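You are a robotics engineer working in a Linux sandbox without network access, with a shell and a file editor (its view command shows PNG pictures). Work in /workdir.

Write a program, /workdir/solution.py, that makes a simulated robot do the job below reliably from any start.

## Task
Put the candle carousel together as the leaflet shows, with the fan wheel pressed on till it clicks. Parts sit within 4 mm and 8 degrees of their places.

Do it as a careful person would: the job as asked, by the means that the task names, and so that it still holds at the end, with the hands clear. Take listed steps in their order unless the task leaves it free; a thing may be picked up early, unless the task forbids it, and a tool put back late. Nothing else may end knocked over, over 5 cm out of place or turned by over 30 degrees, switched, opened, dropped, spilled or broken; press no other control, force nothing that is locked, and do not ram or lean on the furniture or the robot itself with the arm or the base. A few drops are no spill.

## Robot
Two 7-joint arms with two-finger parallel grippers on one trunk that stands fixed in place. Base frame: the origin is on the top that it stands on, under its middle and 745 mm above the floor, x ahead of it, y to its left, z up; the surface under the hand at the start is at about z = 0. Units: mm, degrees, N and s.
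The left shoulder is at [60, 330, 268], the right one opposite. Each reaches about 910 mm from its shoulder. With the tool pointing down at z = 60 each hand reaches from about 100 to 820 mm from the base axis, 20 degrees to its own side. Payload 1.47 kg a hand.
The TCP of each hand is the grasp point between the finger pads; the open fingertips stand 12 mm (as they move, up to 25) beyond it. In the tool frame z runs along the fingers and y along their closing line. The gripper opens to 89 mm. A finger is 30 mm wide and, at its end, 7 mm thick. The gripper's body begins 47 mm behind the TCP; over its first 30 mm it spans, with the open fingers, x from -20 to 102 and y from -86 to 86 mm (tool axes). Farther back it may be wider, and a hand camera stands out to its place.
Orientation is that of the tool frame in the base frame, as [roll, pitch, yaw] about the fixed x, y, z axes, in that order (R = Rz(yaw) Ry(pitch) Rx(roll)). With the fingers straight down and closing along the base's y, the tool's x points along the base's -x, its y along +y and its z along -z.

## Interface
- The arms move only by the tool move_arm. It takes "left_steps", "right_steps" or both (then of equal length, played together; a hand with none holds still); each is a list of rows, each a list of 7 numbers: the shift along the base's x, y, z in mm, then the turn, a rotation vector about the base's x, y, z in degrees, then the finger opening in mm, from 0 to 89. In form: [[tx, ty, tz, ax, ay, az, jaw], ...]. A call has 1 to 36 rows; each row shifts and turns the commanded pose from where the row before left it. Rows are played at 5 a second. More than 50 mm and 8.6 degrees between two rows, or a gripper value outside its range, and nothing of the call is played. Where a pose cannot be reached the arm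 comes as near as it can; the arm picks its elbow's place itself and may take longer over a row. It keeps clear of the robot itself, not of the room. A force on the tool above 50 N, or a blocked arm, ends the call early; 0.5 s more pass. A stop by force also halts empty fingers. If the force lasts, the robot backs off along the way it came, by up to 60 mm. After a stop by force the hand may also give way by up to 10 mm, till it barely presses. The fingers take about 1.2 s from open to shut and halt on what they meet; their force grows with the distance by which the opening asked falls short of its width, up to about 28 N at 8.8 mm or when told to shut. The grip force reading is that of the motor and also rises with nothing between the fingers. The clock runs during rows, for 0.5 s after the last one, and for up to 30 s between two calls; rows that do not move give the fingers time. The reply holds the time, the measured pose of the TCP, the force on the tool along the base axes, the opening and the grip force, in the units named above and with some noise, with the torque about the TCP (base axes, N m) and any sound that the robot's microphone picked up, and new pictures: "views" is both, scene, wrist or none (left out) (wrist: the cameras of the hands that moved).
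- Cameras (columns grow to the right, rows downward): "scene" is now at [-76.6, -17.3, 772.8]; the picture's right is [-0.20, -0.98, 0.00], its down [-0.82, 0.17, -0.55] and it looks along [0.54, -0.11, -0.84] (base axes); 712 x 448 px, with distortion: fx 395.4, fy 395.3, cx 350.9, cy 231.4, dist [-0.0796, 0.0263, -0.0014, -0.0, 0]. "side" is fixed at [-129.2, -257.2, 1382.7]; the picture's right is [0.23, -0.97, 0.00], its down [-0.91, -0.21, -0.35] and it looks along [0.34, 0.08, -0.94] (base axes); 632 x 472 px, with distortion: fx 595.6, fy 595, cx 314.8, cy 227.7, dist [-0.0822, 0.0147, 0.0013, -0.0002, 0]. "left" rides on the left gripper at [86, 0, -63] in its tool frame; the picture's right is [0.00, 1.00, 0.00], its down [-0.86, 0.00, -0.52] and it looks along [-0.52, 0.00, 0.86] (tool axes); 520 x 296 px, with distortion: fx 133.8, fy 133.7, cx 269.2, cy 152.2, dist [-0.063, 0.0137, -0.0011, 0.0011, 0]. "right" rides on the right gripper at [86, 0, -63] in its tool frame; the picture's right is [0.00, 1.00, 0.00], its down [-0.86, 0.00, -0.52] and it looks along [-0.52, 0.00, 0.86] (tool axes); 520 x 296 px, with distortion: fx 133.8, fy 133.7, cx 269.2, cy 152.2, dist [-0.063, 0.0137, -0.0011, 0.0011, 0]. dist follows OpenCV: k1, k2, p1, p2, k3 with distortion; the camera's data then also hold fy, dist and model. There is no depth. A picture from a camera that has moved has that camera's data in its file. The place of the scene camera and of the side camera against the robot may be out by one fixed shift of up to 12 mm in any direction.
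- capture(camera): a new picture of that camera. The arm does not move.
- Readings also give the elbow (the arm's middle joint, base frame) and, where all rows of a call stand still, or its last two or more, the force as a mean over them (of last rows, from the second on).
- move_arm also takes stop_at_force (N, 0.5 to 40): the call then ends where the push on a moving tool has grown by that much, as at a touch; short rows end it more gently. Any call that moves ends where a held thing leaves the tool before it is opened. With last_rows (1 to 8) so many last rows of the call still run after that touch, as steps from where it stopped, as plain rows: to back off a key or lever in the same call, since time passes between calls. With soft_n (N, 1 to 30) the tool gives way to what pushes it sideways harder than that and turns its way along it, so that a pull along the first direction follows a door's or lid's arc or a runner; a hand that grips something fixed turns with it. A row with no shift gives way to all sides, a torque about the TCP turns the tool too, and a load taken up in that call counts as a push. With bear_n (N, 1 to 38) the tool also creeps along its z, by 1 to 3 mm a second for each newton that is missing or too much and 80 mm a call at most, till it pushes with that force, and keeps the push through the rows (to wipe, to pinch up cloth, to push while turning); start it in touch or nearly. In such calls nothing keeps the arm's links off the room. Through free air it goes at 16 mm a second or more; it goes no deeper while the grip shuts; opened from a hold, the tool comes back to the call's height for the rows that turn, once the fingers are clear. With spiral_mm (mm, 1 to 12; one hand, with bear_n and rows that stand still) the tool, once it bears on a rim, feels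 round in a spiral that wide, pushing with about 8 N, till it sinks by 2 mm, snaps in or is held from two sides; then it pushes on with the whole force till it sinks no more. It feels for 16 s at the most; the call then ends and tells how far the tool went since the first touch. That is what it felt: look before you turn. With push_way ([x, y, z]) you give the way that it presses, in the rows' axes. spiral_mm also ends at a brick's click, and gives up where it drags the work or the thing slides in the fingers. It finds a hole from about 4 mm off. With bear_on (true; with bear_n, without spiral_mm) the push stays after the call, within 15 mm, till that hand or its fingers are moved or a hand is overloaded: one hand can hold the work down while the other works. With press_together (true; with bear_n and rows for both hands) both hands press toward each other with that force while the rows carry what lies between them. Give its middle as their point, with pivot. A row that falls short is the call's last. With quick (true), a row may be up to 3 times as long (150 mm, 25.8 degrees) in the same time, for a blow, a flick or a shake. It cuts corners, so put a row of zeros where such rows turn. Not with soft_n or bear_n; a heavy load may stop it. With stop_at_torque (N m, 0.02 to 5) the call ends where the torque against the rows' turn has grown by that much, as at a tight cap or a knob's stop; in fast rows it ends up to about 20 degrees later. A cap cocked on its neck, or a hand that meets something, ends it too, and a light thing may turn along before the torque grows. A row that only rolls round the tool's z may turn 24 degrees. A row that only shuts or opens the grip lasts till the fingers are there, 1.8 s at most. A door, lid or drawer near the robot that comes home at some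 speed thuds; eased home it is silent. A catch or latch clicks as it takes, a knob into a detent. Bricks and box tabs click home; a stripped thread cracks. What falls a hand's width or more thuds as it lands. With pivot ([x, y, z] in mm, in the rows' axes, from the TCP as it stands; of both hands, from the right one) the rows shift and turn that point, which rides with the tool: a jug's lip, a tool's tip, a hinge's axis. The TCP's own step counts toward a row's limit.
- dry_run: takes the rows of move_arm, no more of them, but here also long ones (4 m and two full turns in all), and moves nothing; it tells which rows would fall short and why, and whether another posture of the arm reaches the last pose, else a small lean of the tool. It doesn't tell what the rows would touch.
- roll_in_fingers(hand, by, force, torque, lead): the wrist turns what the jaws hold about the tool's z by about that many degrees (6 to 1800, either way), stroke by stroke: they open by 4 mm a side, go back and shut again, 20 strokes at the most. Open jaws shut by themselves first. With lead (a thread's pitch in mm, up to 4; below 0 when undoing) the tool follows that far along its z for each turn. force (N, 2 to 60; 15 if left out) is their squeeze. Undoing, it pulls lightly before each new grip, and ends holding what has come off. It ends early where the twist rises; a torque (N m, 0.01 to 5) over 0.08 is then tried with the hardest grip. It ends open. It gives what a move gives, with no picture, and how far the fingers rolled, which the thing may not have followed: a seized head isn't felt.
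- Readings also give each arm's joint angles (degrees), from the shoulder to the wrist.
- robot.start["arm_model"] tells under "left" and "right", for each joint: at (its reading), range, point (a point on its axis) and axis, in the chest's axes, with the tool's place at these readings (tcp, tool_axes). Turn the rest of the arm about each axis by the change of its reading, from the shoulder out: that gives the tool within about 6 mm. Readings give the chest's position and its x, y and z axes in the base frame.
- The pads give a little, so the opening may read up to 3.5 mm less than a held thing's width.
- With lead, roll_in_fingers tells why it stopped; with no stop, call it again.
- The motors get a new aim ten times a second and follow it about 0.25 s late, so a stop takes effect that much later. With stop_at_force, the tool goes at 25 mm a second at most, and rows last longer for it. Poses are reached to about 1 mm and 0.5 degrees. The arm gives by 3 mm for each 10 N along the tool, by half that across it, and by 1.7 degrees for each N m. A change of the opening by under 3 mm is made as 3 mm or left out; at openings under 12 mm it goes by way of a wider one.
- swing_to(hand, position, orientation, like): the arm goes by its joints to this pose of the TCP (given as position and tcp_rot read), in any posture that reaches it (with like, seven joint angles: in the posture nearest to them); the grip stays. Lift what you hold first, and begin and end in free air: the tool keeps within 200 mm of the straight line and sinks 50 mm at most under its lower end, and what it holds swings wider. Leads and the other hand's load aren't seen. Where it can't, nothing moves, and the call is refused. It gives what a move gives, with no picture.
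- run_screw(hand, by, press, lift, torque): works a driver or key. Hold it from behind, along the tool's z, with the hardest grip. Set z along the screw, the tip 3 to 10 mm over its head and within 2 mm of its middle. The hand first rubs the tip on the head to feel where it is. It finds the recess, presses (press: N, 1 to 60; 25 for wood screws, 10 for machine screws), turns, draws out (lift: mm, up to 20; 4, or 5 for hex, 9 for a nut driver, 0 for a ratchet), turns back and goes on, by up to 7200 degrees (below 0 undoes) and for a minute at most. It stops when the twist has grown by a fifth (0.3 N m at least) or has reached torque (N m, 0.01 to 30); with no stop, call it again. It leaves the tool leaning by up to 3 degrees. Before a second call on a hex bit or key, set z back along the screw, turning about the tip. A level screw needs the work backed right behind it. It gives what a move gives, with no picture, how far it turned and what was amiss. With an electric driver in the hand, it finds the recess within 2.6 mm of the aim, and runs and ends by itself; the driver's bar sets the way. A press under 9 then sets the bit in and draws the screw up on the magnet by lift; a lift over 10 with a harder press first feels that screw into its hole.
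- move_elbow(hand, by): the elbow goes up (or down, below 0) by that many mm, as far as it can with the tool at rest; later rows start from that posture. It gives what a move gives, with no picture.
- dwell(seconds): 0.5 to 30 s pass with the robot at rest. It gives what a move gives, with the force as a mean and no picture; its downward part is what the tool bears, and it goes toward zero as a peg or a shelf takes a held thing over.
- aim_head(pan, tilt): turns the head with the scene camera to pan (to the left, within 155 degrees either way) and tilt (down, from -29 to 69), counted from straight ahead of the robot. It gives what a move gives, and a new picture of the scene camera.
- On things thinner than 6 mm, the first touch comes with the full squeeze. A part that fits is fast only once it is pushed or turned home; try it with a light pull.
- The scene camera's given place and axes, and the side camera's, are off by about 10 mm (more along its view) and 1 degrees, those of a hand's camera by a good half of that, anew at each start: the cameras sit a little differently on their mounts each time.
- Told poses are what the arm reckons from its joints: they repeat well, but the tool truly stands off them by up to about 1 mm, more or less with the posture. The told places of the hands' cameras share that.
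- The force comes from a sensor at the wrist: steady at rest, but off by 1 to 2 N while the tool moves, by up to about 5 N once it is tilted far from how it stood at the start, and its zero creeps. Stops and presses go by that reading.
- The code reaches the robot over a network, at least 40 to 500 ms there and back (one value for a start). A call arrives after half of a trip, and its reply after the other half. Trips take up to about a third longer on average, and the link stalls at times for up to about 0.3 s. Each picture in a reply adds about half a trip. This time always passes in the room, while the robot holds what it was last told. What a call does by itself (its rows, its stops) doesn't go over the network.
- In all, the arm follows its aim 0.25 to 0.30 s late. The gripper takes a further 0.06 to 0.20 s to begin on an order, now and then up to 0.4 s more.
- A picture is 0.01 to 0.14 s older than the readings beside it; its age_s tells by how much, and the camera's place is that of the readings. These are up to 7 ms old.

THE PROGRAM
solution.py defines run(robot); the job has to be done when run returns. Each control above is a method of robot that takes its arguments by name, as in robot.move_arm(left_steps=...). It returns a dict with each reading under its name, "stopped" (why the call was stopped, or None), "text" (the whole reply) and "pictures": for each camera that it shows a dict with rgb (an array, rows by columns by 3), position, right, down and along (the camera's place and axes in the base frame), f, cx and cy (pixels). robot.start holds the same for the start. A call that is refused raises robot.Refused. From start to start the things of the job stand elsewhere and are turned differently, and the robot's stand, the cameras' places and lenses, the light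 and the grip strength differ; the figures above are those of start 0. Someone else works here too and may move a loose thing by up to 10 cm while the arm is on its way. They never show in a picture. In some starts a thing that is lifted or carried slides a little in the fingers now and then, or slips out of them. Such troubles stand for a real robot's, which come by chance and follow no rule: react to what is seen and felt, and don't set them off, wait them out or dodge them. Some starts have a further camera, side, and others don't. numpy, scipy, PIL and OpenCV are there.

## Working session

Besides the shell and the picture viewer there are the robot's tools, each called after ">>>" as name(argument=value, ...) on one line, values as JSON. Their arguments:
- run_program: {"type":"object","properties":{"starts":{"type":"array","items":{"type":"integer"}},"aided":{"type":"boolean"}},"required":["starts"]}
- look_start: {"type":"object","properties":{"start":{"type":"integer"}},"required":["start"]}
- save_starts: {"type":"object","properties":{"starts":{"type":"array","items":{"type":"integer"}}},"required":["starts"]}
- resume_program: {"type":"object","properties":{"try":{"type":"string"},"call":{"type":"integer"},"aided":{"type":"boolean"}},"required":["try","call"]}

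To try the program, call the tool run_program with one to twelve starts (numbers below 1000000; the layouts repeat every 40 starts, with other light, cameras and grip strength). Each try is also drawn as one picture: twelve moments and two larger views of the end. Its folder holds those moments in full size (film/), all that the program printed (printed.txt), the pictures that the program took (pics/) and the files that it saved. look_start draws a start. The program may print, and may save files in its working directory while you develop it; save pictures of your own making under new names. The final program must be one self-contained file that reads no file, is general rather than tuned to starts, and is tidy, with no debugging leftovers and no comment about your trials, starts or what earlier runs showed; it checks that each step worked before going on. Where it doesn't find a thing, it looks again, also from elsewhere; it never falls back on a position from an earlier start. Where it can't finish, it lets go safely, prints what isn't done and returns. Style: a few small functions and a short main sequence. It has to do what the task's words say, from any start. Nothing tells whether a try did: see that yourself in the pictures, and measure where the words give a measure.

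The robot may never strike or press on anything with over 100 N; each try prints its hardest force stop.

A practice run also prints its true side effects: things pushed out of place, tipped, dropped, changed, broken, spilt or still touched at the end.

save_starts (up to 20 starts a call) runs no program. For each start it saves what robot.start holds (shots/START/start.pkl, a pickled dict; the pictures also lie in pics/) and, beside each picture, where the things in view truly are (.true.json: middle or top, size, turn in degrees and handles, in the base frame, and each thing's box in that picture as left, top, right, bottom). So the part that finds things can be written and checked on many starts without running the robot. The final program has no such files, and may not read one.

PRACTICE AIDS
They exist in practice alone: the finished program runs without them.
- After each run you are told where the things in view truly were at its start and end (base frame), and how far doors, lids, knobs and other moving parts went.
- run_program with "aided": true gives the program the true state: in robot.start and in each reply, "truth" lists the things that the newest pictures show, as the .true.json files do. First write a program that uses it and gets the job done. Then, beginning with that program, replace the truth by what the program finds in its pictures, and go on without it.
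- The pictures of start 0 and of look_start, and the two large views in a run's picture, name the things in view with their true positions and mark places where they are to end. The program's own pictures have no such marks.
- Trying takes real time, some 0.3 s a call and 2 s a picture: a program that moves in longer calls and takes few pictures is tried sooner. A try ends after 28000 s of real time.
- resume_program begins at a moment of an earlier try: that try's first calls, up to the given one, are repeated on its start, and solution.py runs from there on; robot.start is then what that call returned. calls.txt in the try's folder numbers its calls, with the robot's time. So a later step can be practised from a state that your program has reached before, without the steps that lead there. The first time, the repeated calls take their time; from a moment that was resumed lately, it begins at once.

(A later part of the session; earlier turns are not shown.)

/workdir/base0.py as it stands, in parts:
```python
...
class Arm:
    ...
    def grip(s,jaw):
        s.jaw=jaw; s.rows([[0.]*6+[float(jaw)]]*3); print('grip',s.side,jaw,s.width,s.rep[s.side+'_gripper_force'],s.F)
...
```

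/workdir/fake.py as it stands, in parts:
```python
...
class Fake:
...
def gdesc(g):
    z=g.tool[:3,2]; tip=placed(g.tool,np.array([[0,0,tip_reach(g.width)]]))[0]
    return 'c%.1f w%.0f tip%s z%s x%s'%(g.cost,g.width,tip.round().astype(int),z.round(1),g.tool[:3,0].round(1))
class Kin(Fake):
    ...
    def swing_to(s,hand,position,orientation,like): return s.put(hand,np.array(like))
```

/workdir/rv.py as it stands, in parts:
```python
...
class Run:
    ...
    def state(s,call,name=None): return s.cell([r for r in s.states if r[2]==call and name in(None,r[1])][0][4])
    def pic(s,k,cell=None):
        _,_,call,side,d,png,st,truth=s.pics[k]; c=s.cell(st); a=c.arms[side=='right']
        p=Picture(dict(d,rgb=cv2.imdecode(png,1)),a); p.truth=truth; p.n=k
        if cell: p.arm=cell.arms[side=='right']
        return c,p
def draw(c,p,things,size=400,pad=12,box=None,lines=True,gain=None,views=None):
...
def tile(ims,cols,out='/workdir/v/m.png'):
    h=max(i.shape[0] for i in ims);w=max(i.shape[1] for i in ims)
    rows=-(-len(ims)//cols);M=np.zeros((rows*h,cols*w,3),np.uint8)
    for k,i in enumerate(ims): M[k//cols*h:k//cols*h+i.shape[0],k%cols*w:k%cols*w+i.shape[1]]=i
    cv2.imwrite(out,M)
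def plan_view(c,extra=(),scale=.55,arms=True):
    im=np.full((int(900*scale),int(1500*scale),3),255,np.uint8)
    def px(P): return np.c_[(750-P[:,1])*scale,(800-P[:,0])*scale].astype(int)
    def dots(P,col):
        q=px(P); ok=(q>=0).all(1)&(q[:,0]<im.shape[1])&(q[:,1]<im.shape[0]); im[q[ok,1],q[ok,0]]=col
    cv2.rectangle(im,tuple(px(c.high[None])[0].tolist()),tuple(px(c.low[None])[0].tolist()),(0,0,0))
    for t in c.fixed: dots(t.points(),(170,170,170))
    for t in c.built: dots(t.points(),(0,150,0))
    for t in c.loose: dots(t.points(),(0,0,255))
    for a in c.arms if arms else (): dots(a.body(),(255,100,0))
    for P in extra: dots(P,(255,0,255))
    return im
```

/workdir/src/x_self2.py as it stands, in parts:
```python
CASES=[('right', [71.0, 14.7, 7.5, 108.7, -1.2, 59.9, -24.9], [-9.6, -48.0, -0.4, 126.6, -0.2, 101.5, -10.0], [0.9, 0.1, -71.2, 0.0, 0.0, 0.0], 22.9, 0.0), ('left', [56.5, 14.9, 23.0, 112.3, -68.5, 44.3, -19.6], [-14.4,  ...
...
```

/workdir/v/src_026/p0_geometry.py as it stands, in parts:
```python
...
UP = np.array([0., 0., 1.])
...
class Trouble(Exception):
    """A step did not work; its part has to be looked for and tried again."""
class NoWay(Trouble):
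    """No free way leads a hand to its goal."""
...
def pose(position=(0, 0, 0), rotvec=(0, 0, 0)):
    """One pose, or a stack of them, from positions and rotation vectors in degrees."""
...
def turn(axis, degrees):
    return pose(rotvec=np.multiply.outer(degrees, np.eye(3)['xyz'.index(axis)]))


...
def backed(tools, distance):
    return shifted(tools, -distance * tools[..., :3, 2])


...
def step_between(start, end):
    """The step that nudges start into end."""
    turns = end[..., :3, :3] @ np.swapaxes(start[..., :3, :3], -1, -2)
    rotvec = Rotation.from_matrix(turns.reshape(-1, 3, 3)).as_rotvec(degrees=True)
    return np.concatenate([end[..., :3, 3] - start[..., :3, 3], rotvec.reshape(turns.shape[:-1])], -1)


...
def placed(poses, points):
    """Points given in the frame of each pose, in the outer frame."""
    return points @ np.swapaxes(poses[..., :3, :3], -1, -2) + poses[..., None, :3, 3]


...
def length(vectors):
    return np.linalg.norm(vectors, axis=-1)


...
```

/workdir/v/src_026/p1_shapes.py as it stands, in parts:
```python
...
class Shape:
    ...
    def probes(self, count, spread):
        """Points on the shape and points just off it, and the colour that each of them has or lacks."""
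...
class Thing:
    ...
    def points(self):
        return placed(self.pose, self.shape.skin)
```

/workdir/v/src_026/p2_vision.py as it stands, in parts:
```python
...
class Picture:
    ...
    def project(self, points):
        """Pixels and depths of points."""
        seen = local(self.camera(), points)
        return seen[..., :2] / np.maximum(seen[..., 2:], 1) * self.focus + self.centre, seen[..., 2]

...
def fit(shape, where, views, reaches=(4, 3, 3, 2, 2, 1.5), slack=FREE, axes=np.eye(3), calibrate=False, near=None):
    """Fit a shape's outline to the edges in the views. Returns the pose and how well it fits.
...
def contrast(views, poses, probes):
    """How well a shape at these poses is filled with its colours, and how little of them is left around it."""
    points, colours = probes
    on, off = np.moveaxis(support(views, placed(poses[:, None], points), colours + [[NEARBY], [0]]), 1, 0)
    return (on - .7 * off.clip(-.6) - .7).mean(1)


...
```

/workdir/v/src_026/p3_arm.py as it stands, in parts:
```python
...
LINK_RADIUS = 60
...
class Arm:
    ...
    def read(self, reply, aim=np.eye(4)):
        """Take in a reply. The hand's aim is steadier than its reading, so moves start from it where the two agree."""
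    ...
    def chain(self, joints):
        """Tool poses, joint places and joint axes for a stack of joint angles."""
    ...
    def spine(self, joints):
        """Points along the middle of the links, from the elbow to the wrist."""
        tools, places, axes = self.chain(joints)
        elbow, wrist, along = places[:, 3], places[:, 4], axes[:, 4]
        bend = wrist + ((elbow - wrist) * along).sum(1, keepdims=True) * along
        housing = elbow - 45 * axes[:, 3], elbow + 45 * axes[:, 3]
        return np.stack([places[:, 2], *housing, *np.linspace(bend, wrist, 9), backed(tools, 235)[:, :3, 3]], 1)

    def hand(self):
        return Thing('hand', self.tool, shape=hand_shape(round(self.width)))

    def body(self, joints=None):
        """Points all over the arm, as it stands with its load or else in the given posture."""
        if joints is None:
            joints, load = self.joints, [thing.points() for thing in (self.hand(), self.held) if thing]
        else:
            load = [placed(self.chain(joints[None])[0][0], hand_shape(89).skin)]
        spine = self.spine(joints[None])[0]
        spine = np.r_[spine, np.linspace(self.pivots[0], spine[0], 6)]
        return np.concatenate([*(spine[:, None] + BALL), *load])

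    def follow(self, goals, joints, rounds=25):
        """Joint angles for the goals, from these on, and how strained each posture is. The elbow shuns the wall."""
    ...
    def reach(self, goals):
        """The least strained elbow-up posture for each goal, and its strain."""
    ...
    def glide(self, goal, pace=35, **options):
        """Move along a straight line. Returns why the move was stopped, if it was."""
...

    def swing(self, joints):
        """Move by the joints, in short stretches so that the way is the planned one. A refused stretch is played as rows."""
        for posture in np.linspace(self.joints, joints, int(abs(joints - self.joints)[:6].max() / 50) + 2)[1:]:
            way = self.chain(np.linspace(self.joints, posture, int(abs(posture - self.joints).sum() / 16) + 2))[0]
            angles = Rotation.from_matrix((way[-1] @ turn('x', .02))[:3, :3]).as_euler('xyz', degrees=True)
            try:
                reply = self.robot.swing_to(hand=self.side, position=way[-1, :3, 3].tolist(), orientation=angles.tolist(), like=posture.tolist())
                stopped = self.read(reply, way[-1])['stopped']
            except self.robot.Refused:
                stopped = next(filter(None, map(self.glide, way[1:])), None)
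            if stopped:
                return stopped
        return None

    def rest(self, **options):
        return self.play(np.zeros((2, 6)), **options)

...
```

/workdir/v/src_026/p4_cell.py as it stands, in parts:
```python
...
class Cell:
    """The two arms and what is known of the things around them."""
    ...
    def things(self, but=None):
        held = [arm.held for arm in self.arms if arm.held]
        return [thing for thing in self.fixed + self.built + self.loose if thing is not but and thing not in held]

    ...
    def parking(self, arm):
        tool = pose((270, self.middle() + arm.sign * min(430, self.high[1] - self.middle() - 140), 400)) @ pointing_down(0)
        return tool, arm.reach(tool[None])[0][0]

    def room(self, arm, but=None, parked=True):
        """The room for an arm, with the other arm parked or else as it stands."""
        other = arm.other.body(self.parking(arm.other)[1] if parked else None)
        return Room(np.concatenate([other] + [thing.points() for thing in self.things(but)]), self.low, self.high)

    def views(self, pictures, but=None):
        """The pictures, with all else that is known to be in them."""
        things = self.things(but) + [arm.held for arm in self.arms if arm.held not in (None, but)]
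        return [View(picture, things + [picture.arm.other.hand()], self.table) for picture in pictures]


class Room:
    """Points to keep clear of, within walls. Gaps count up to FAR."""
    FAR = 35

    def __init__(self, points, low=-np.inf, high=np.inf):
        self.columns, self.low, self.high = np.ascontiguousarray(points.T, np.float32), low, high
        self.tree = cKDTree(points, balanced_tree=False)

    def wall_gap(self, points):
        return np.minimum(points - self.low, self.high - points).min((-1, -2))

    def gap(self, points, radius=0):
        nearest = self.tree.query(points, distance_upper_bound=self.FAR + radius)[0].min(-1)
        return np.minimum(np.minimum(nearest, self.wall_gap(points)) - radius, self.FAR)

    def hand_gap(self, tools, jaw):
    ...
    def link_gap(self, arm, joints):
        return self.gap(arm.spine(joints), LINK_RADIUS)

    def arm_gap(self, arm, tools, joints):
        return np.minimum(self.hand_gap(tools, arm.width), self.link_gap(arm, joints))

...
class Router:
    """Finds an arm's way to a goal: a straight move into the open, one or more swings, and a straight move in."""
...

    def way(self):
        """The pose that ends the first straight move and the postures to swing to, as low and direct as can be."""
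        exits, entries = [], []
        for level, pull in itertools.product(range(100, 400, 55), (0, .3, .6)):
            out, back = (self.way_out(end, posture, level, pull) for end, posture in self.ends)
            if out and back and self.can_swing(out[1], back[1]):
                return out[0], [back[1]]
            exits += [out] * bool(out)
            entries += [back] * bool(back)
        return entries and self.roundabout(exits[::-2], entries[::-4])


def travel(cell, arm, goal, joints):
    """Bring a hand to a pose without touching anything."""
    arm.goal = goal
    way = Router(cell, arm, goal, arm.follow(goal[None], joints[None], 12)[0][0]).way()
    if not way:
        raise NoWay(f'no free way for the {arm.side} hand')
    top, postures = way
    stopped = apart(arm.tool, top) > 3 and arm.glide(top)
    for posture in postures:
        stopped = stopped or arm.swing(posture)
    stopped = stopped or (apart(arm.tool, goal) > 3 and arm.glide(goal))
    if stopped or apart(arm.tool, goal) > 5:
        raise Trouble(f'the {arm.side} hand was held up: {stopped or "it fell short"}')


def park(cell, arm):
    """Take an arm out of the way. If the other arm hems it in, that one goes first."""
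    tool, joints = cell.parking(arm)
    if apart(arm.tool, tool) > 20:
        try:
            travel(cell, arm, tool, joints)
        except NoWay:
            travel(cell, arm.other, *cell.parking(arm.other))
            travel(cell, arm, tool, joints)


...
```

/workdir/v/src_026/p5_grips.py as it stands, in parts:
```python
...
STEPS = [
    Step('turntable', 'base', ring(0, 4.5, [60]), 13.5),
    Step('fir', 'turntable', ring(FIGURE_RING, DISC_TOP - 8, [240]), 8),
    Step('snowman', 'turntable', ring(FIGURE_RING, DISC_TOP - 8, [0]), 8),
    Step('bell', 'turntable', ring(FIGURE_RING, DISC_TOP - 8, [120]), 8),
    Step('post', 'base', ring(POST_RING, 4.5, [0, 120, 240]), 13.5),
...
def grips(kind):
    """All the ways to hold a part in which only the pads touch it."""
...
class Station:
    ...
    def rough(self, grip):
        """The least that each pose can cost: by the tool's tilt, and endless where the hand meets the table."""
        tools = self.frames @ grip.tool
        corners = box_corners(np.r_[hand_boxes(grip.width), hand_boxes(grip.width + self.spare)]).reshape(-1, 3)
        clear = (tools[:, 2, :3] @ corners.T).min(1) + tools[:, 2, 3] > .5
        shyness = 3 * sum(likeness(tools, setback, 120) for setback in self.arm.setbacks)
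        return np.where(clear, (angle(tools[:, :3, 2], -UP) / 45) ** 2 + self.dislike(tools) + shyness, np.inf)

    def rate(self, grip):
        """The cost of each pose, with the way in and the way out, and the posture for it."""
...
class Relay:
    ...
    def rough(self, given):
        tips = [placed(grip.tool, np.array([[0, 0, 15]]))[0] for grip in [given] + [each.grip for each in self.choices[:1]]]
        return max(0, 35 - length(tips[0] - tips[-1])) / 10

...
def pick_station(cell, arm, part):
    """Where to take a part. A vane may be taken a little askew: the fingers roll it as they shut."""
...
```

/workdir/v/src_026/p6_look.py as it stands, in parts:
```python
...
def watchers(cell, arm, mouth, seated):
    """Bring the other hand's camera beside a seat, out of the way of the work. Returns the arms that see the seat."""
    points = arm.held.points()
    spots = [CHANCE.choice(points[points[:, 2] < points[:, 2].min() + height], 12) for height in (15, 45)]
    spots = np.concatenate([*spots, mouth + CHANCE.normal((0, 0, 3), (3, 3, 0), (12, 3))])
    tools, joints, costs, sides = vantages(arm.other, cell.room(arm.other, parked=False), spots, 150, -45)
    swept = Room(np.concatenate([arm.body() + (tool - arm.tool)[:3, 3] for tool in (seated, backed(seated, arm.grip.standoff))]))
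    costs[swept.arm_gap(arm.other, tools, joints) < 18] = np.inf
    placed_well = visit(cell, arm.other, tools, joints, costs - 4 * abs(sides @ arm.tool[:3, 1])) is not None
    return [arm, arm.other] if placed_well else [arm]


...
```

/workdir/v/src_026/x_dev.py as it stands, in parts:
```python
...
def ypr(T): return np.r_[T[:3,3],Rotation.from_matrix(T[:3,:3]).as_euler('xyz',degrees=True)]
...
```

View /workdir/v/m.png

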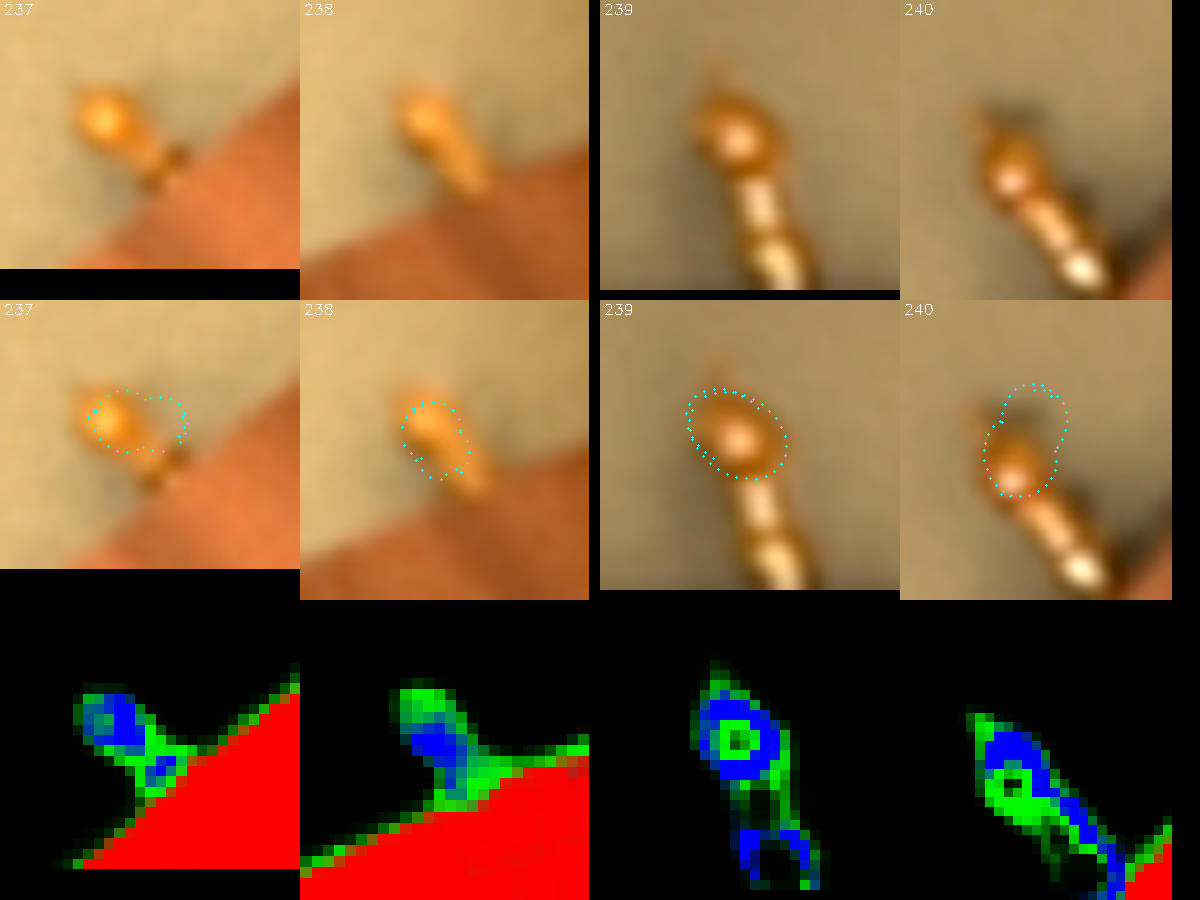

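```bash
cd /workdir; export OMP_NUM_THREADS=1; cat > a9.py <<'E'
from rv import *
r=Run('026_start18'); c=r.state(748,'pick_up'); step=STEPS[8]
part=[t for t in c.loose if t.kind=='vane' and length(t.pose[:2,3]-(220,-424))<10][0]
print([ (t.kind,ypr(t.pose)) for t in c.loose], c.low,c.high)
cv2.imwrite('v/p.png',plan_view(c,arms=False))
arm=c.arms[1]; st=pick_station(c,arm,part)
G=grips('vane'); print(len(G)); n=0
res=[]
for g in G:
    ro=st.rough(g)
    if np.isfinite(ro).any():
        k=ro.argmin(); T=(st.frames@g.tool)[k][None]; q,s=arm.reach(T)
        res.append((g.cost+ro.min(),gdesc(g),st.room.hand_gap(T,g.width+14)[0],s[0],st.room.link_gap(arm,q)[0],st.rate(g)[0].min()))
print(len(res))
for x in sorted(res)[:14]: print('%.1f %s gap %.1f strain %.0f link %.0f -> %.1f'%x)
print(sum(np.isfinite(x[-1]) for x in res))
E
python a9.py
```

```text
[('vane', array([ 220.6, -424. ,    3.9,  -36.9,    7. , -119.9]))] [-900. -690.   -6.] [ 740.  570. 2000.]
3076
466
1.0 c0.0 w10 tip[22  0 12] z[ 0.  0. -1.] x[-1.  0.  0.] gap 0.0 strain 5 link 35 -> inf
1.1 c0.1 w10 tip[22  0 14] z[ 0.  0. -1.] x[-1.  0.  0.] gap 0.0 strain 5 link 35 -> inf
1.2 c0.2 w10 tip[17  0 12] z[ 0.  0. -1.] x[-1.  0.  0.] gap 0.0 strain 6 link 35 -> inf
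1.2 c0.2 w10 tip[27  0 12] z[ 0.  0. -1.] x[-1.  0.  0.] gap 0.0 strain 5 link 35 -> inf
1.2 c0.6 w10 tip[22  0 14] z[ 0.2  0.  -1. ] x[-1.   0.  -0.2] gap 0.0 strain 2 link 35 -> inf
1.4 c0.4 w10 tip[17  0 14] z[ 0.  0. -1.] x[-1.  0.  0.] gap 0.0 strain 5 link 35 -> inf
1.4 c0.4 w10 tip[27  0 14] z[ 0.  0. -1.] x[-1.  0.  0.] gap 0.0 strain 5 link 35 -> inf
1.4 c0.4 w10 tip[23  0 13] z[ 0.2  0.  -1. ] x[-1.   0.  -0.2] gap 0.0 strain 6 link 35 -> inf
1.5 c0.8 w10 tip[17  0 13] z[ 0.2  0.  -1. ] x[-1.   0.  -0.2] gap 0.0 strain 2 link 35 -> inf
1.5 c0.8 w10 tip[27  0 15] z[ 0.2  0.  -1. ] x[-1.   0.  -0.2] gap 0.0 strain 2 link 35 -> inf
1.5 c0.8 w10 tip[17  0 15] z[ 0.  0. -1.] x[-1.  0.  0.] gap 0.0 strain 2 link 35 -> inf
1.5 c0.6 w10 tip[22  0 15] z[ 0.  0. -1.] x[-1.  0.  0.] gap 0.0 strain 5 link 35 -> inf
1.6 c0.7 w10 tip[18  0 12] z[ 0.2  0.  -1. ] x[-1.   0.  -0.2] gap 0.0 strain 7 link 35 -> inf
1.6 c0.7 w10 tip[28  0 13] z[ 0.2  0.  -1. ] x[-1.   0.  -0.2] gap 0.0 strain 6 link 35 -> inf
0
```

```bash
cd /workdir; export OMP_NUM_THREADS=1; cat >> a9.py <<'E'
g=G[0]; T=(st.frames@g.tool)[1][None]
for t in c.things(part): print(t.kind,ypr(t.pose),Room(t.points()).hand_gap(T,24))
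ks=[k for k,p in r.pics.items() if 740<=p[2]<=756]; ims=[]
for k in ks: cc,p=r.pic(k); ims.append(draw(cc,p,[part],size=400,pad=40))
tile(ims,4)
E
python a9.py | tail -22 | grep -v "\[35.\]"
```

```text
rack [ 382.  -475.     0.    -0.    -0.    -5.8] [0.]
```

View /workdir/v/m.png

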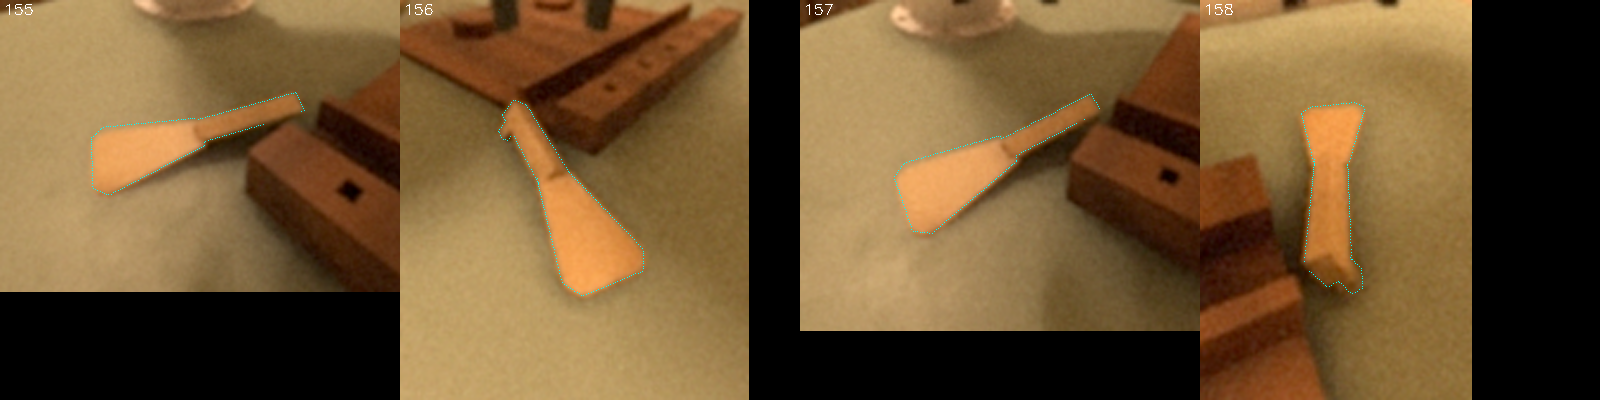

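View /workdir/v/p.png

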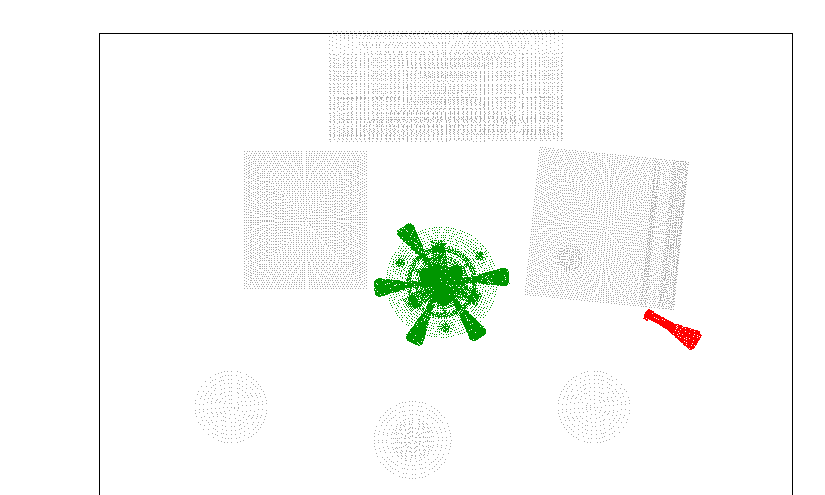

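```bash
cd /workdir; for s in 5 9 10 12 13 14 15 16 17; do awk -v s=$s '/ drag /{d=$0; sub(/.*drag /,"",d); c=$1; w=1; sh=""} w&&/SHORT/{sh=$0; sub(/.*SHORT . /,"",sh); sub(/\].*/,"]",sh)} w&&/ mount /{n=$1-c} w&&/levelled/{e=$0; sub(/.*-> /,"",e); if(n>0) print s,c,d,"=>",e,sh; w=0}' runs/026_start$s/trace.txt; done | sed -E 's/ +/ /g; s/vane//g' | cut -c1-170; grep -h "plan_pick vane.*-> cost" runs/02[156]_start*/trace.txt | sed -E 's/.*-> cost [0-9.]+ (w[0-9]+) .*/\1/' | sort | uniq -c; grep -h "missed the" runs/02[156]_start*/trace.txt | grep "!! take" | sed -E 's/.*missed the //' | sort | uniq -c
```

```text
10 593 [ 385.4 -435.4 12.4 -77.3 -4.1 -7.2] s0.78 => [ 609.2 -398.8 4.4 -77.5 -3.8 101.9] s0.77 [ -1.9 0.1 -13.3 0. 0. 0. ]
10 846 [355.6 -78.5 179. -35.4 8.6 -30.3] s0.55 => [ 258.5 -425.9 3.9 -77.6 -3.7 141. ] s0.93 [ -0.3 -0.1 -22.6 0. 0. 0. ]
10 993 [ 387.3 -436.1 13.6 -80. -4.4 -7.4] s0.75 => [140.8 194.4 3. -74.4 -4. -77.7] s0.69 [ -1. -0.1 -14. 0. 0.2 0. ]
10 1102 [364. 467.8 11.2 104.1 -4.1 -80. ] s0.82 => [ 394.3 -434.5 14.3 -87.5 -5.5 -9.3] s0.72 
10 1122 [ 395.6 -435. 14.2 -87.3 -5.8 -9.3] s0.78 => [140.3 194.3 2.9 -77. -4.6 -77.5] s0.80 [ -1.7 0. -16.7 0. 0. 0. ]
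10 1222 [ 415.9 -436.5 14. -87.6 -6. -8.5] s0.68 => [140.4 193.7 3.4 -77.5 -4.1 -77.6] s0.75 
10 1247 [ 436.5 -405.1 13.8 87.8 -6.7 -8.4] s0.72 => [141.2 194.3 3.6 -75. -3.3 -78.2] s0.73 [ 0.3 0.6 -13.5 -0. 0.1 0. ]
12 764 [ 595.6 -495.1 3.3 -77.7 -4.1 78.9] s0.88 => [ 382.1 -480.5 3.7 -75.6 -3.3 -112.3] s0.79 [-1.8 1.8 -4.7 -0.1 0.2 0.1]
13 635 [ 581.8 -403.1 4.3 -79.2 -4. -90.9] s0.79 => [ 352.2 -540.4 2.7 -76. -4.1 -170.8] s0.58 [ -0.1 0.7 -10.8 0.1 0.1 -0. ]
14 122 fir[119.2 120.9 15.4 142. 79.3 121.9] s0.77 => fir[ 115.5 109.7 14.7 -168.5 81.7 178.6] s0.73 [ -0.6 0.3 -10.1 0.1 0. 0. ]
15 890 [ 548.1 -441.6 7.3 -75.1 -1.5 -118.5] s0.60 => [ 250.3 -426.9 3.8 -77.6 -4. -177.5] s0.70 [-0.8 0.7 -7.4 0. 0. 0. ]
15 1346 [ 208.5 174.1 7.1 -94.2 -6.1 -177.1] s0.54 => [ 208.6 173. 6.3 -89.6 -6. -177.8] s0.56 
17 878 [ 480.9 -523. 2.9 -76.4 -4.3 147. ] s0.85 => [ 256.3 -485.5 6.8 -90.8 -6.2 164.5] s0.63 
17 967 [ 486.2 -510.1 2.6 -74.2 -4.1 150.3] s0.76 => [ 491.7 -498.3 3.9 -78.6 -4.7 157.3] s0.90 [ 0.6 0.1 -14.4 0.1 0.1 -0. ]
17 1002 [ 491. -498.1 3.7 -76.6 -4.2 157.4] s0.75 => [ 493.3 -484.8 3.8 -80.5 -4.8 164.4] s0.71 [ 0.3 -0.6 -13.4 0. 0. 0. ]
     83 w10
     14 w12
     85 w2
     29 w22
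      1 fir: they stood at 30 mm
      3 turntable: they stood at 22 mm
      6 vane: they stood at 0 mm
      3 vane: they stood at 13 mm
      5 vane: they stood at 14 mm
      3 vane: they stood at 24 mm
      6 vane: they stood at 36 mm
      1 wheel: they stood at 0 mm
```

```bash
cd /workdir; export OMP_NUM_THREADS=1; cat > a10.py <<'E'
from rv import *
FLIP=pose((0,0,16))@turn('x',180)@pose((0,0,-16))
ims=[]
for name,call in (('026_start5',655),('026_start10',1091),('026_start10',1022),('026_start10',1247)):
    r=Run(name); c=r.state(call,'pick_up'); part=c.loose[-1]; ks=[k for k,p in r.pics.items() if p[2]<=call][-2:]
    P=[r.pic(k,c)[1] for k in ks]; V=c.views(P,part); print(name,call,ypr(part.pose),part.sure)
    for w in (part.pose,part.pose@FLIP):
        w2,s=fit(part.shape,w,V); print('  ',ypr(w2),'%.2f'%s,'%.2f'%contrast(V,w2[None],part.shape.probes(300,8))[0],'low %.1f'%placed(w2,part.shape.corners)[:,2].min())
    for p in P: ims.append(draw(c,p,[part],size=380,pad=12))
tile(ims,4)
E
python a10.py
```

```text
026_start5 655 [ 208.1 -519.4   10.8  102.9   -3.5  -46. ] 0.7126694244699249
   [ 208.3 -519.3   10.6  103.    -3.7  -46.2] 0.50 0.43 low -0.9
   [ 186.2 -541.     3.4  -77.1   -3.7  -46.3] 0.54 0.54 low -1.0
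026_start10 1091 [364.  467.8  11.2 104.1  -4.1 -80. ] 0.8188885670188589
   [364.  467.7  10.9 103.4  -4.1 -80. ] 0.54 0.58 low -0.0
   [333.5 462.    3.5 -76.6  -4.1 -80.1] 0.60 0.66 low -0.1
026_start10 1022 [371.1 -67.2 205.9 148.2  12.6 -28.4] 0.7387421460539746
   [370.9 -68.  206.6 146.9  13.2 -27.3] 0.56 0.36 low 168.6
   [357.3 -80.8 180.7 -33.   13.2 -27.2] 0.57 0.33 low 168.7
026_start10 1247 [ 436.5 -405.1   13.8   87.8   -6.7   -8.4] 0.7202033028372793
   [ 436.5 -405.1   13.9   87.8   -6.7   -8.5] 0.66 0.15 low 8.6
   [ 431.5 -436.6   15.1  -92.2   -6.6   -8.5] 0.70 0.21 low 8.6
```

View /workdir/v/m.png

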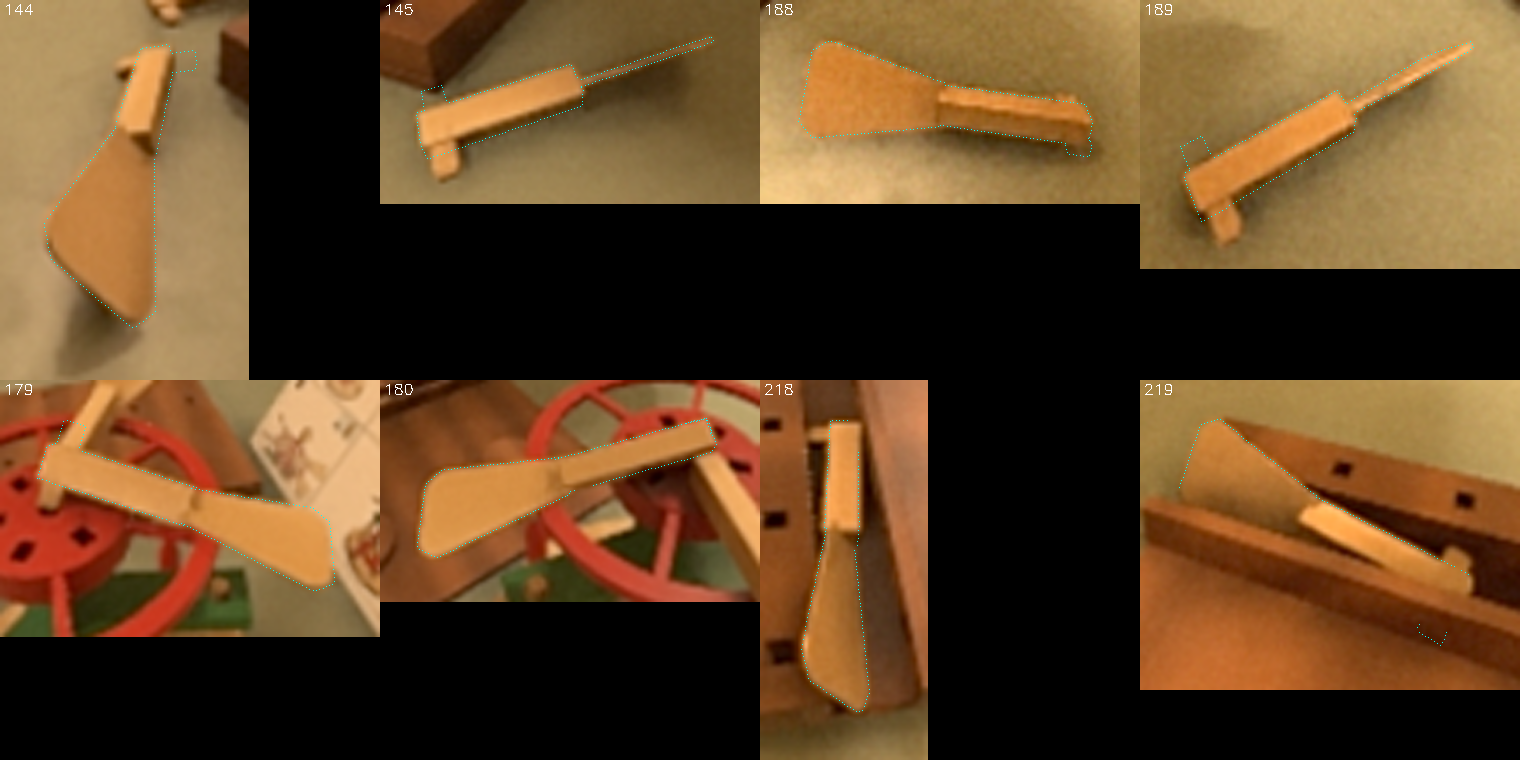

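```bash
cd /workdir; export OMP_NUM_THREADS=1; cat > a11.py <<'E'
from rv import *
ims=[];ims2=[]
for name,calls in (('026_start17',(198,236,313)),('026_start15',(215,))):
  r=Run(name)
  for call in calls:
    if name.endswith('15'):
        for l in open(f'runs/{name}/trace.txt'):
            if 163<=int(l.split()[0])<=340 and ('snowman' in l and ('levelled' in l or 'look_closer' in l or 'lower' in l) or 'lower' in l): print(' '.join(l.split())[:130])
        continue
    ks=[k for k,p in r.pics.items() if p[2]<=call][-2:]; c,_=r.pic(ks[-1]); part=[t for t in c.loose if t.kind=='snowman'][0]
    P=[r.pic(k,c)[1] for k in ks]; V=c.views(P,part); w,s=fit(part.shape,part.pose,V); print(call,ypr(w),'%.2f'%s,contrast(V,w[None],part.shape.probes(300,8)))
    for p in P:
        ims.append(draw(c,p,[part],size=260,pad=12))
        px=p.project(placed(part.pose,part.shape.corners))[0]; lo=np.maximum(px.min(0)-12,0).astype(int); hi=(px.max(0)+12).astype(int); s=p.shares[[2,3,4]][:,lo[1]:hi[1],lo[0]:hi[0]].transpose(1,2,0)[::-1,::-1]; f=260/max(s.shape[:2]); ims2.append(cv2.resize(s,None,fx=f,fy=f,interpolation=0))
tile(ims+ims2,len(ims))
E
python a11.py
```

```text
198 [318.  -32.3  24.    0.4   0.9  55.6] 0.43 [-0.3]
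236 [ 318.4  -31.4   24.4   -0.9   -0.5 -127.2] 0.39 [-0.2]
313 [318.1 -32.   24.1   0.8  -0.7 173.5] 0.37 [-0.2]
163 386 look_closer snowman[238.1 249.6 1.2 -0.3 -0.3 -69.4] s0.66
172 393 levelled snowman[237.3 250.1 -0.3 -0.8 0.2 -66.9] s0.63 -> snowman[237.9 250.1 -0.3 -0. 0. -69. ] s0.63
190 422 lower L [356.7 -29.8 25. 0. -0. 47.3] -> -0.23
194 428 levelled snowman[355.4 -30.8 24.5 -0.5 1.7 45. ] s0.30 -> snowman[356.2 -29.4 24.4 -0. 0. 46.3] s0.30
194 428 look_closer snowman[356.6 -29.7 24.8 -0.1 -0.1 47.4] s0.63
264 579 look_closer snowman[356.6 -29. 24.4 0.2 0.4 -59.7] s0.46
329 734 look_closer snowman[356.7 -28.8 25.1 0.8 0.3 -37.9] s0.46
339 753 levelled snowman[356.1 -29.5 24. -0.5 0.3 -34.5] s0.39 -> snowman[356.5 -29.3 24.1 -0. 0. -33.3] s0.39Traceback (most recent call last):
  File "/workdir/a11.py", line 8, in <module>
    if 163<=int(l.split()[0])<=340 and ('snowman' in l and ('levelled' in l or 'look_closer' in l or 'lower' in l) or 'lower' in l): print(' '.join(l.split())[:130])
            ~~~^^^^^^^^^^^^^^
ValueError: invalid literal for int() with base 10: 'File'
```

```bash
cd /workdir; export OMP_NUM_THREADS=1; sed -i "s/,('026_start15',(215,)))/,)/" a11.py; python a11.py >/dev/null
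```

```text
(no output)
```

View /workdir/v/m.png

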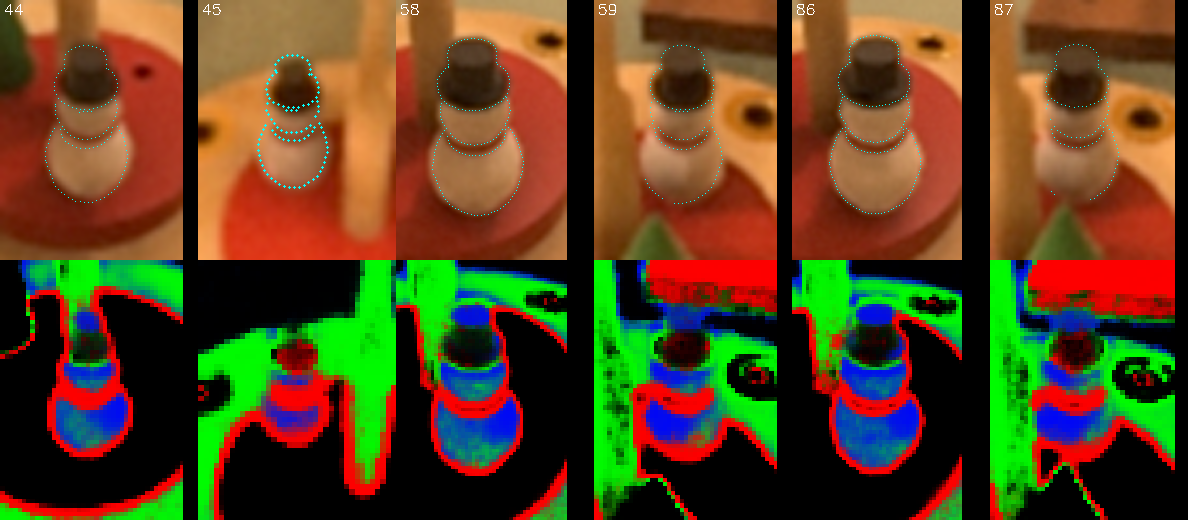

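```bash
cd /workdir; export OMP_NUM_THREADS=1; awk '$1>=826 && $1<=845' runs/026_start14/trace.txt | grep -E "picture|register|carousel" | cut -c1-90; grep -E "register" runs/026_start15/trace.txt | awk '$1>683{printf "%s:%s ",$1,$NF}'; echo; python - <<'E'
import sys; sys.argv=['']
from rv import *
ims=[]
for name,calls in (('026_start14',(838,844)),('026_start15',(1062,))):
    r=Run(name)
    for call in calls:
        for k in [k for k,p in r.pics.items() if p[2]<=call][-2:]:
            c,p=r.pic(k); ims.append(draw(c,p,[t for t in c.built+[a.held for a in c.arms if a.held] if t.kind in('wheel','vane')],size=420,pad=15))
tile(ims,3)
E
```

```text
 837 1298     picture 172 L [ 375.8  -58.3  235.5 -179.9    0.1 -178.4] TRUTH [ 2.7 -0.2  
 838 1299     picture 173 R [ 393.2 -200.3  354.8  179.8   44.9  -89.8] TRUTH [ 2.7 -0.2  
 838 1300     fit register [ 0. -0.  0.  0. -0. -0.] 0.04
 838 1300     fit register [ 0. -0. -0. -0.  0. -0.] 0.06
 843 1309     picture 174 L [ 378.2  -58.1  245.9 -179.9    0.  -178.4] 
 844 1309     picture 175 R [ 393.1 -200.3  354.8  179.8   44.9  -89.8] 
704:0.54 704:0.57 735:0.61 735:0.50 801:0.61 801:0.36 866:0.67 866:0.35 987:0.03 987:0.03 994:0.03 994:0.03 1019:0.03 1019:0.03 1201:0.05 1201:0.03 1207:0.04 1207:0.03 1314:0.04 1314:0.03 1424:0.04 1424:0.02 
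```

View /workdir/v/m.png

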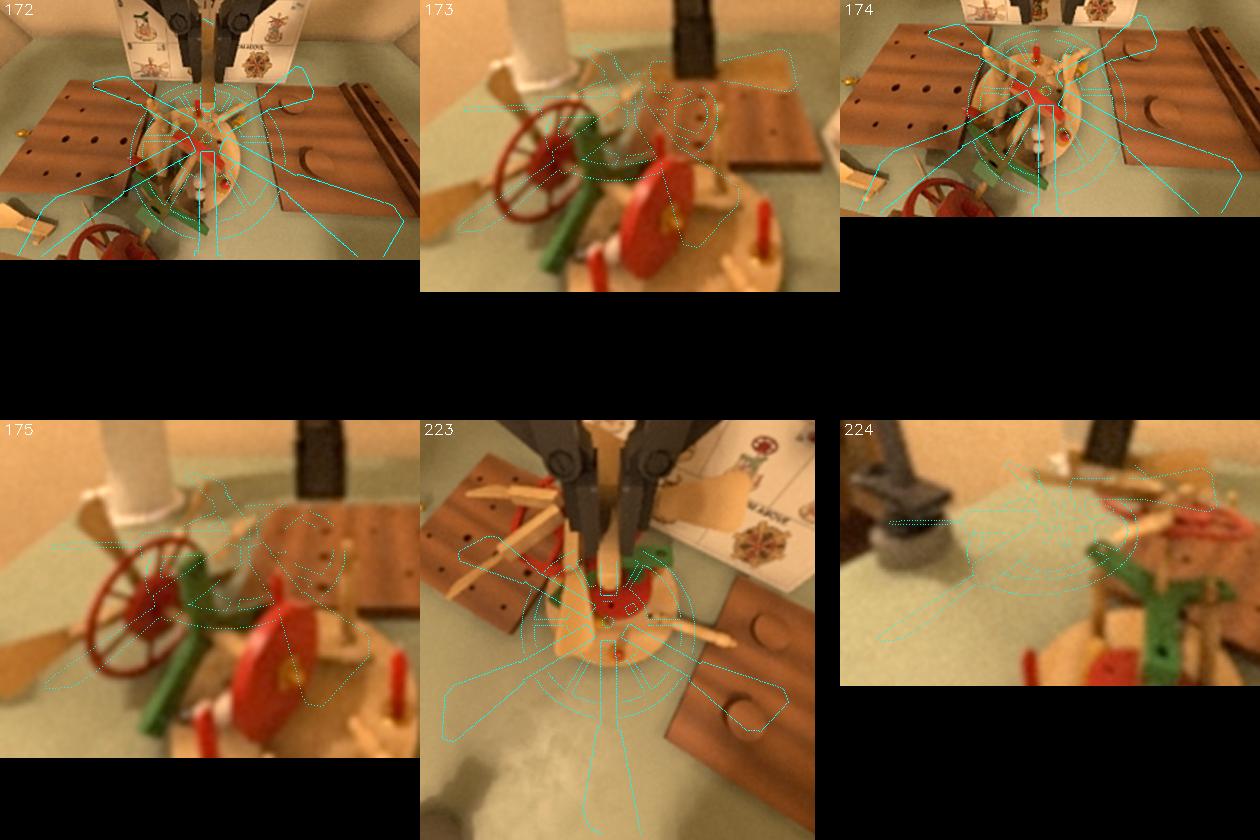

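```bash
cd /workdir; export OMP_NUM_THREADS=1; python - <<'E'
import re
def sub(f,a,b):
    s=open(f).read(); assert s.count(a)==1,(f,a,s.count(a)); open(f,'w').write(s.replace(a,b))
f='src/p3_arm.py'
sub(f,'''    def hand(self):''','''    def marks(self, joints):
        """Points along the upper arm, and points on the hand, for a stack of joint angles."""
        tools, places, _ = self.chain(joints)
        upper = np.linspace(places[:, 0], places[:, 2], 5, axis=1)
        hand = placed(tools, np.array([(0, 0, 0), (0, 0, -120), (0, 0, -235), (75, 0, -80)]))
        return np.concatenate([upper, upper[:, :1] - 80 * UP], 1), np.concatenate([hand, places[:, 4:5]], 1)

    def hand(self):''')
sub(f,'''    def body(self, joints=None):
        """Points all over the arm, as it stands with its load or else in the given posture."""
        if joints is None:
            joints, load = self.joints, [thing.points() for thing in (self.hand(), self.held) if thing]
        else:''','''    def body(self, joints):
        """Points all over the arm in this posture; as it stands, with its load."""
        if joints is self.joints:
            load = [thing.points() for thing in (self.hand(), self.held) if thing]
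        else:''')
s=open(f).read(); i=s.index('    def swing(self, joints):'); j=s.index('    def rest(self')
open(f,'w').write(s[:i]+'''    def arrived(self, goal, stopped):
        if stopped:
            raise Trouble(f'the {self.side} hand was held up: {stopped}')
        return length(step_between(self.tool, goal)) < 5

    def cross(self, goal):
        """Move along a straight line that is taken to be free. Returns whether the robot went all the way."""
        return self.arrived(goal, length(step_between(self.tool, goal)) > 3 and self.glide(goal))

    def swing(self, joints):
        """Move by the joints, in short stretches so that the way is the planned one. Returns whether that worked."""
        for posture in np.linspace(self.joints, joints, int(abs(joints - self.joints)[:6].max() / 50) + 2)[1:]:
            way = self.chain(np.linspace(self.joints, posture, int(abs(posture - self.joints).sum() / 16) + 2))[0]
            angles = Rotation.from_matrix((way[-1] @ turn('x', .02))[:3, :3]).as_euler('xyz', degrees=True)
            try:
                reply = self.robot.swing_to(hand=self.side, position=way[-1, :3, 3].tolist(),
                                            orientation=angles.tolist(), like=posture.tolist())
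                arrived = self.arrived(way[-1], self.read(reply, way[-1])['stopped'])
            except self.robot.Refused:
                arrived = all(map(self.cross, way[1:]))
            if not arrived:
                return False
        return True

'''+s[j:])
f='src/p4_cell.py'
sub(f,'''        other = arm.other.body(self.parking(arm.other)[1] if parked else None)
        return Room(np.concatenate([other] + [thing.points() for thing in self.things(but)]), self.low, self.high)''',
'''        posture = self.parking(arm.other)[1] if parked else arm.other.joints
        points = np.concatenate([arm.other.body(posture)] + [thing.points() for thing in self.things(but)])
        return Room(points, self.low, self.high, posture)''')
sub(f,'''    """Points to keep clear of, within walls. Gaps count up to FAR."""
    FAR = 35

    def __init__(self, points, low=-np.inf, high=np.inf):
        self.columns, self.low, self.high = np.ascontiguousarray(points.T, np.float32), low, high
''','''    """Points to keep clear of, within walls, and the other arm's posture. Gaps count up to FAR."""
    FAR = 35
    BERTH = 165  # The robot lets no hand come nearer than this to the middle of the other upper arm.

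    def __init__(self, points, low=-np.inf, high=np.inf, posture=None):
        self.columns, self.low, self.high, self.posture = np.ascontiguousarray(points.T, np.float32), low, high, posture
''')
sub(f,'''        return self.gap(arm.spine(joints), LINK_RADIUS)
''','''        pairs = zip(arm.marks(joints), arm.other.marks(self.posture[None])[::-1])
        berths = [length(own[:, :, None] - others).min((1, 2)) - self.BERTH for own, others in pairs]
        return np.min([self.gap(arm.spine(joints), LINK_RADIUS), *berths], 0)
''')
sub(f,'''    def way(self):''','''    def way(self, detour):''')
sub(f,'''itertools.product(range(100, 400, 55), (0, .3, .6)):''','''itertools.product(range(100, 400, 55), (0, .3, .6)[detour:]):''')
s=open(f).read(); i=s.index('def travel('); j=s.index('def park(')
open(f,'w').write(s[:i]+'''def travel(cell, arm, goal, joints):
    """Bring a hand to a pose without touching anything. Where the robot balks, a wider way is tried."""
    arm.goal, joints = goal, arm.follow(goal[None], joints[None], 12)[0][0]
    for detour in range(3):
        way = Router(cell, arm, goal, joints).way(detour)
        if way and not (arm.cross(way[0]) and all(map(arm.swing, way[1]))):
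            continue
        if way and arm.cross(goal):
            return
        break
    raise NoWay(f'no free way for the {arm.side} hand')


'''+s[j:])
f='src/p6_look.py'
sub(f,'''    swept = Room(np.concatenate([arm.body() + (tool - arm.tool)[:3, 3] for tool in (seated, backed(seated, arm.grip.standoff))]))
    costs[swept.arm_gap(arm.other, tools, joints) < 18] = np.inf''','''    for tool in (seated, backed(seated, arm.grip.standoff)):
        swept = Room(arm.body(arm.joints) + (tool - arm.tool)[:3, 3], posture=arm.joints)
        costs[swept.arm_gap(arm.other, tools, joints) < 18] = np.inf''')
E
sed -i 's/dots(a.body(),/dots(a.body(a.joints),/' rv.py
cat > a12.py <<'E'
from fake import *
import re
exec(open('src/x_self2.py').read().split('def run')[0])
c=Cell(Fake(10)); far=np.array([[9e3,0,0]])
print([round(Room(far,posture=np.array(jo)).link_gap(c.arms[side=='right'],np.array([j]))[0]) for side,j,jo,e,w,wo in CASES])
# postures that were reached
from rv import Run
import glob; G=[]
for d in sorted(glob.glob('runs/026_start*')):
    r=Run(d.split('/')[1])
    for p in r.pics.values():
        a=p[6]['arms']; G.append(Room(far,posture=a[1]['joints']).link_gap(c.arms[0],a[0]['joints'][None])[0])
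G=np.array(G); print(len(G),np.sort(G)[:40].round())
E
python a12.py
```

```text
[-43, -29, 0, -31, 9, 0, -10, -39, 4, -3, -16, -4, 11, 35, 35, -18, 35]
2741 [-34. -34. -30. -30. -30. -30. -18. -18. -10. -10.  -9.  -9.  -7.  -5.  -5.  -4.  -4.  -2.   4.  19.  19.  21.  23.  23.  23.  23.  24.  25.  25.  25.  25.  35.  35.
  35.  35.  35.  35.  35.  35.  35.]
```

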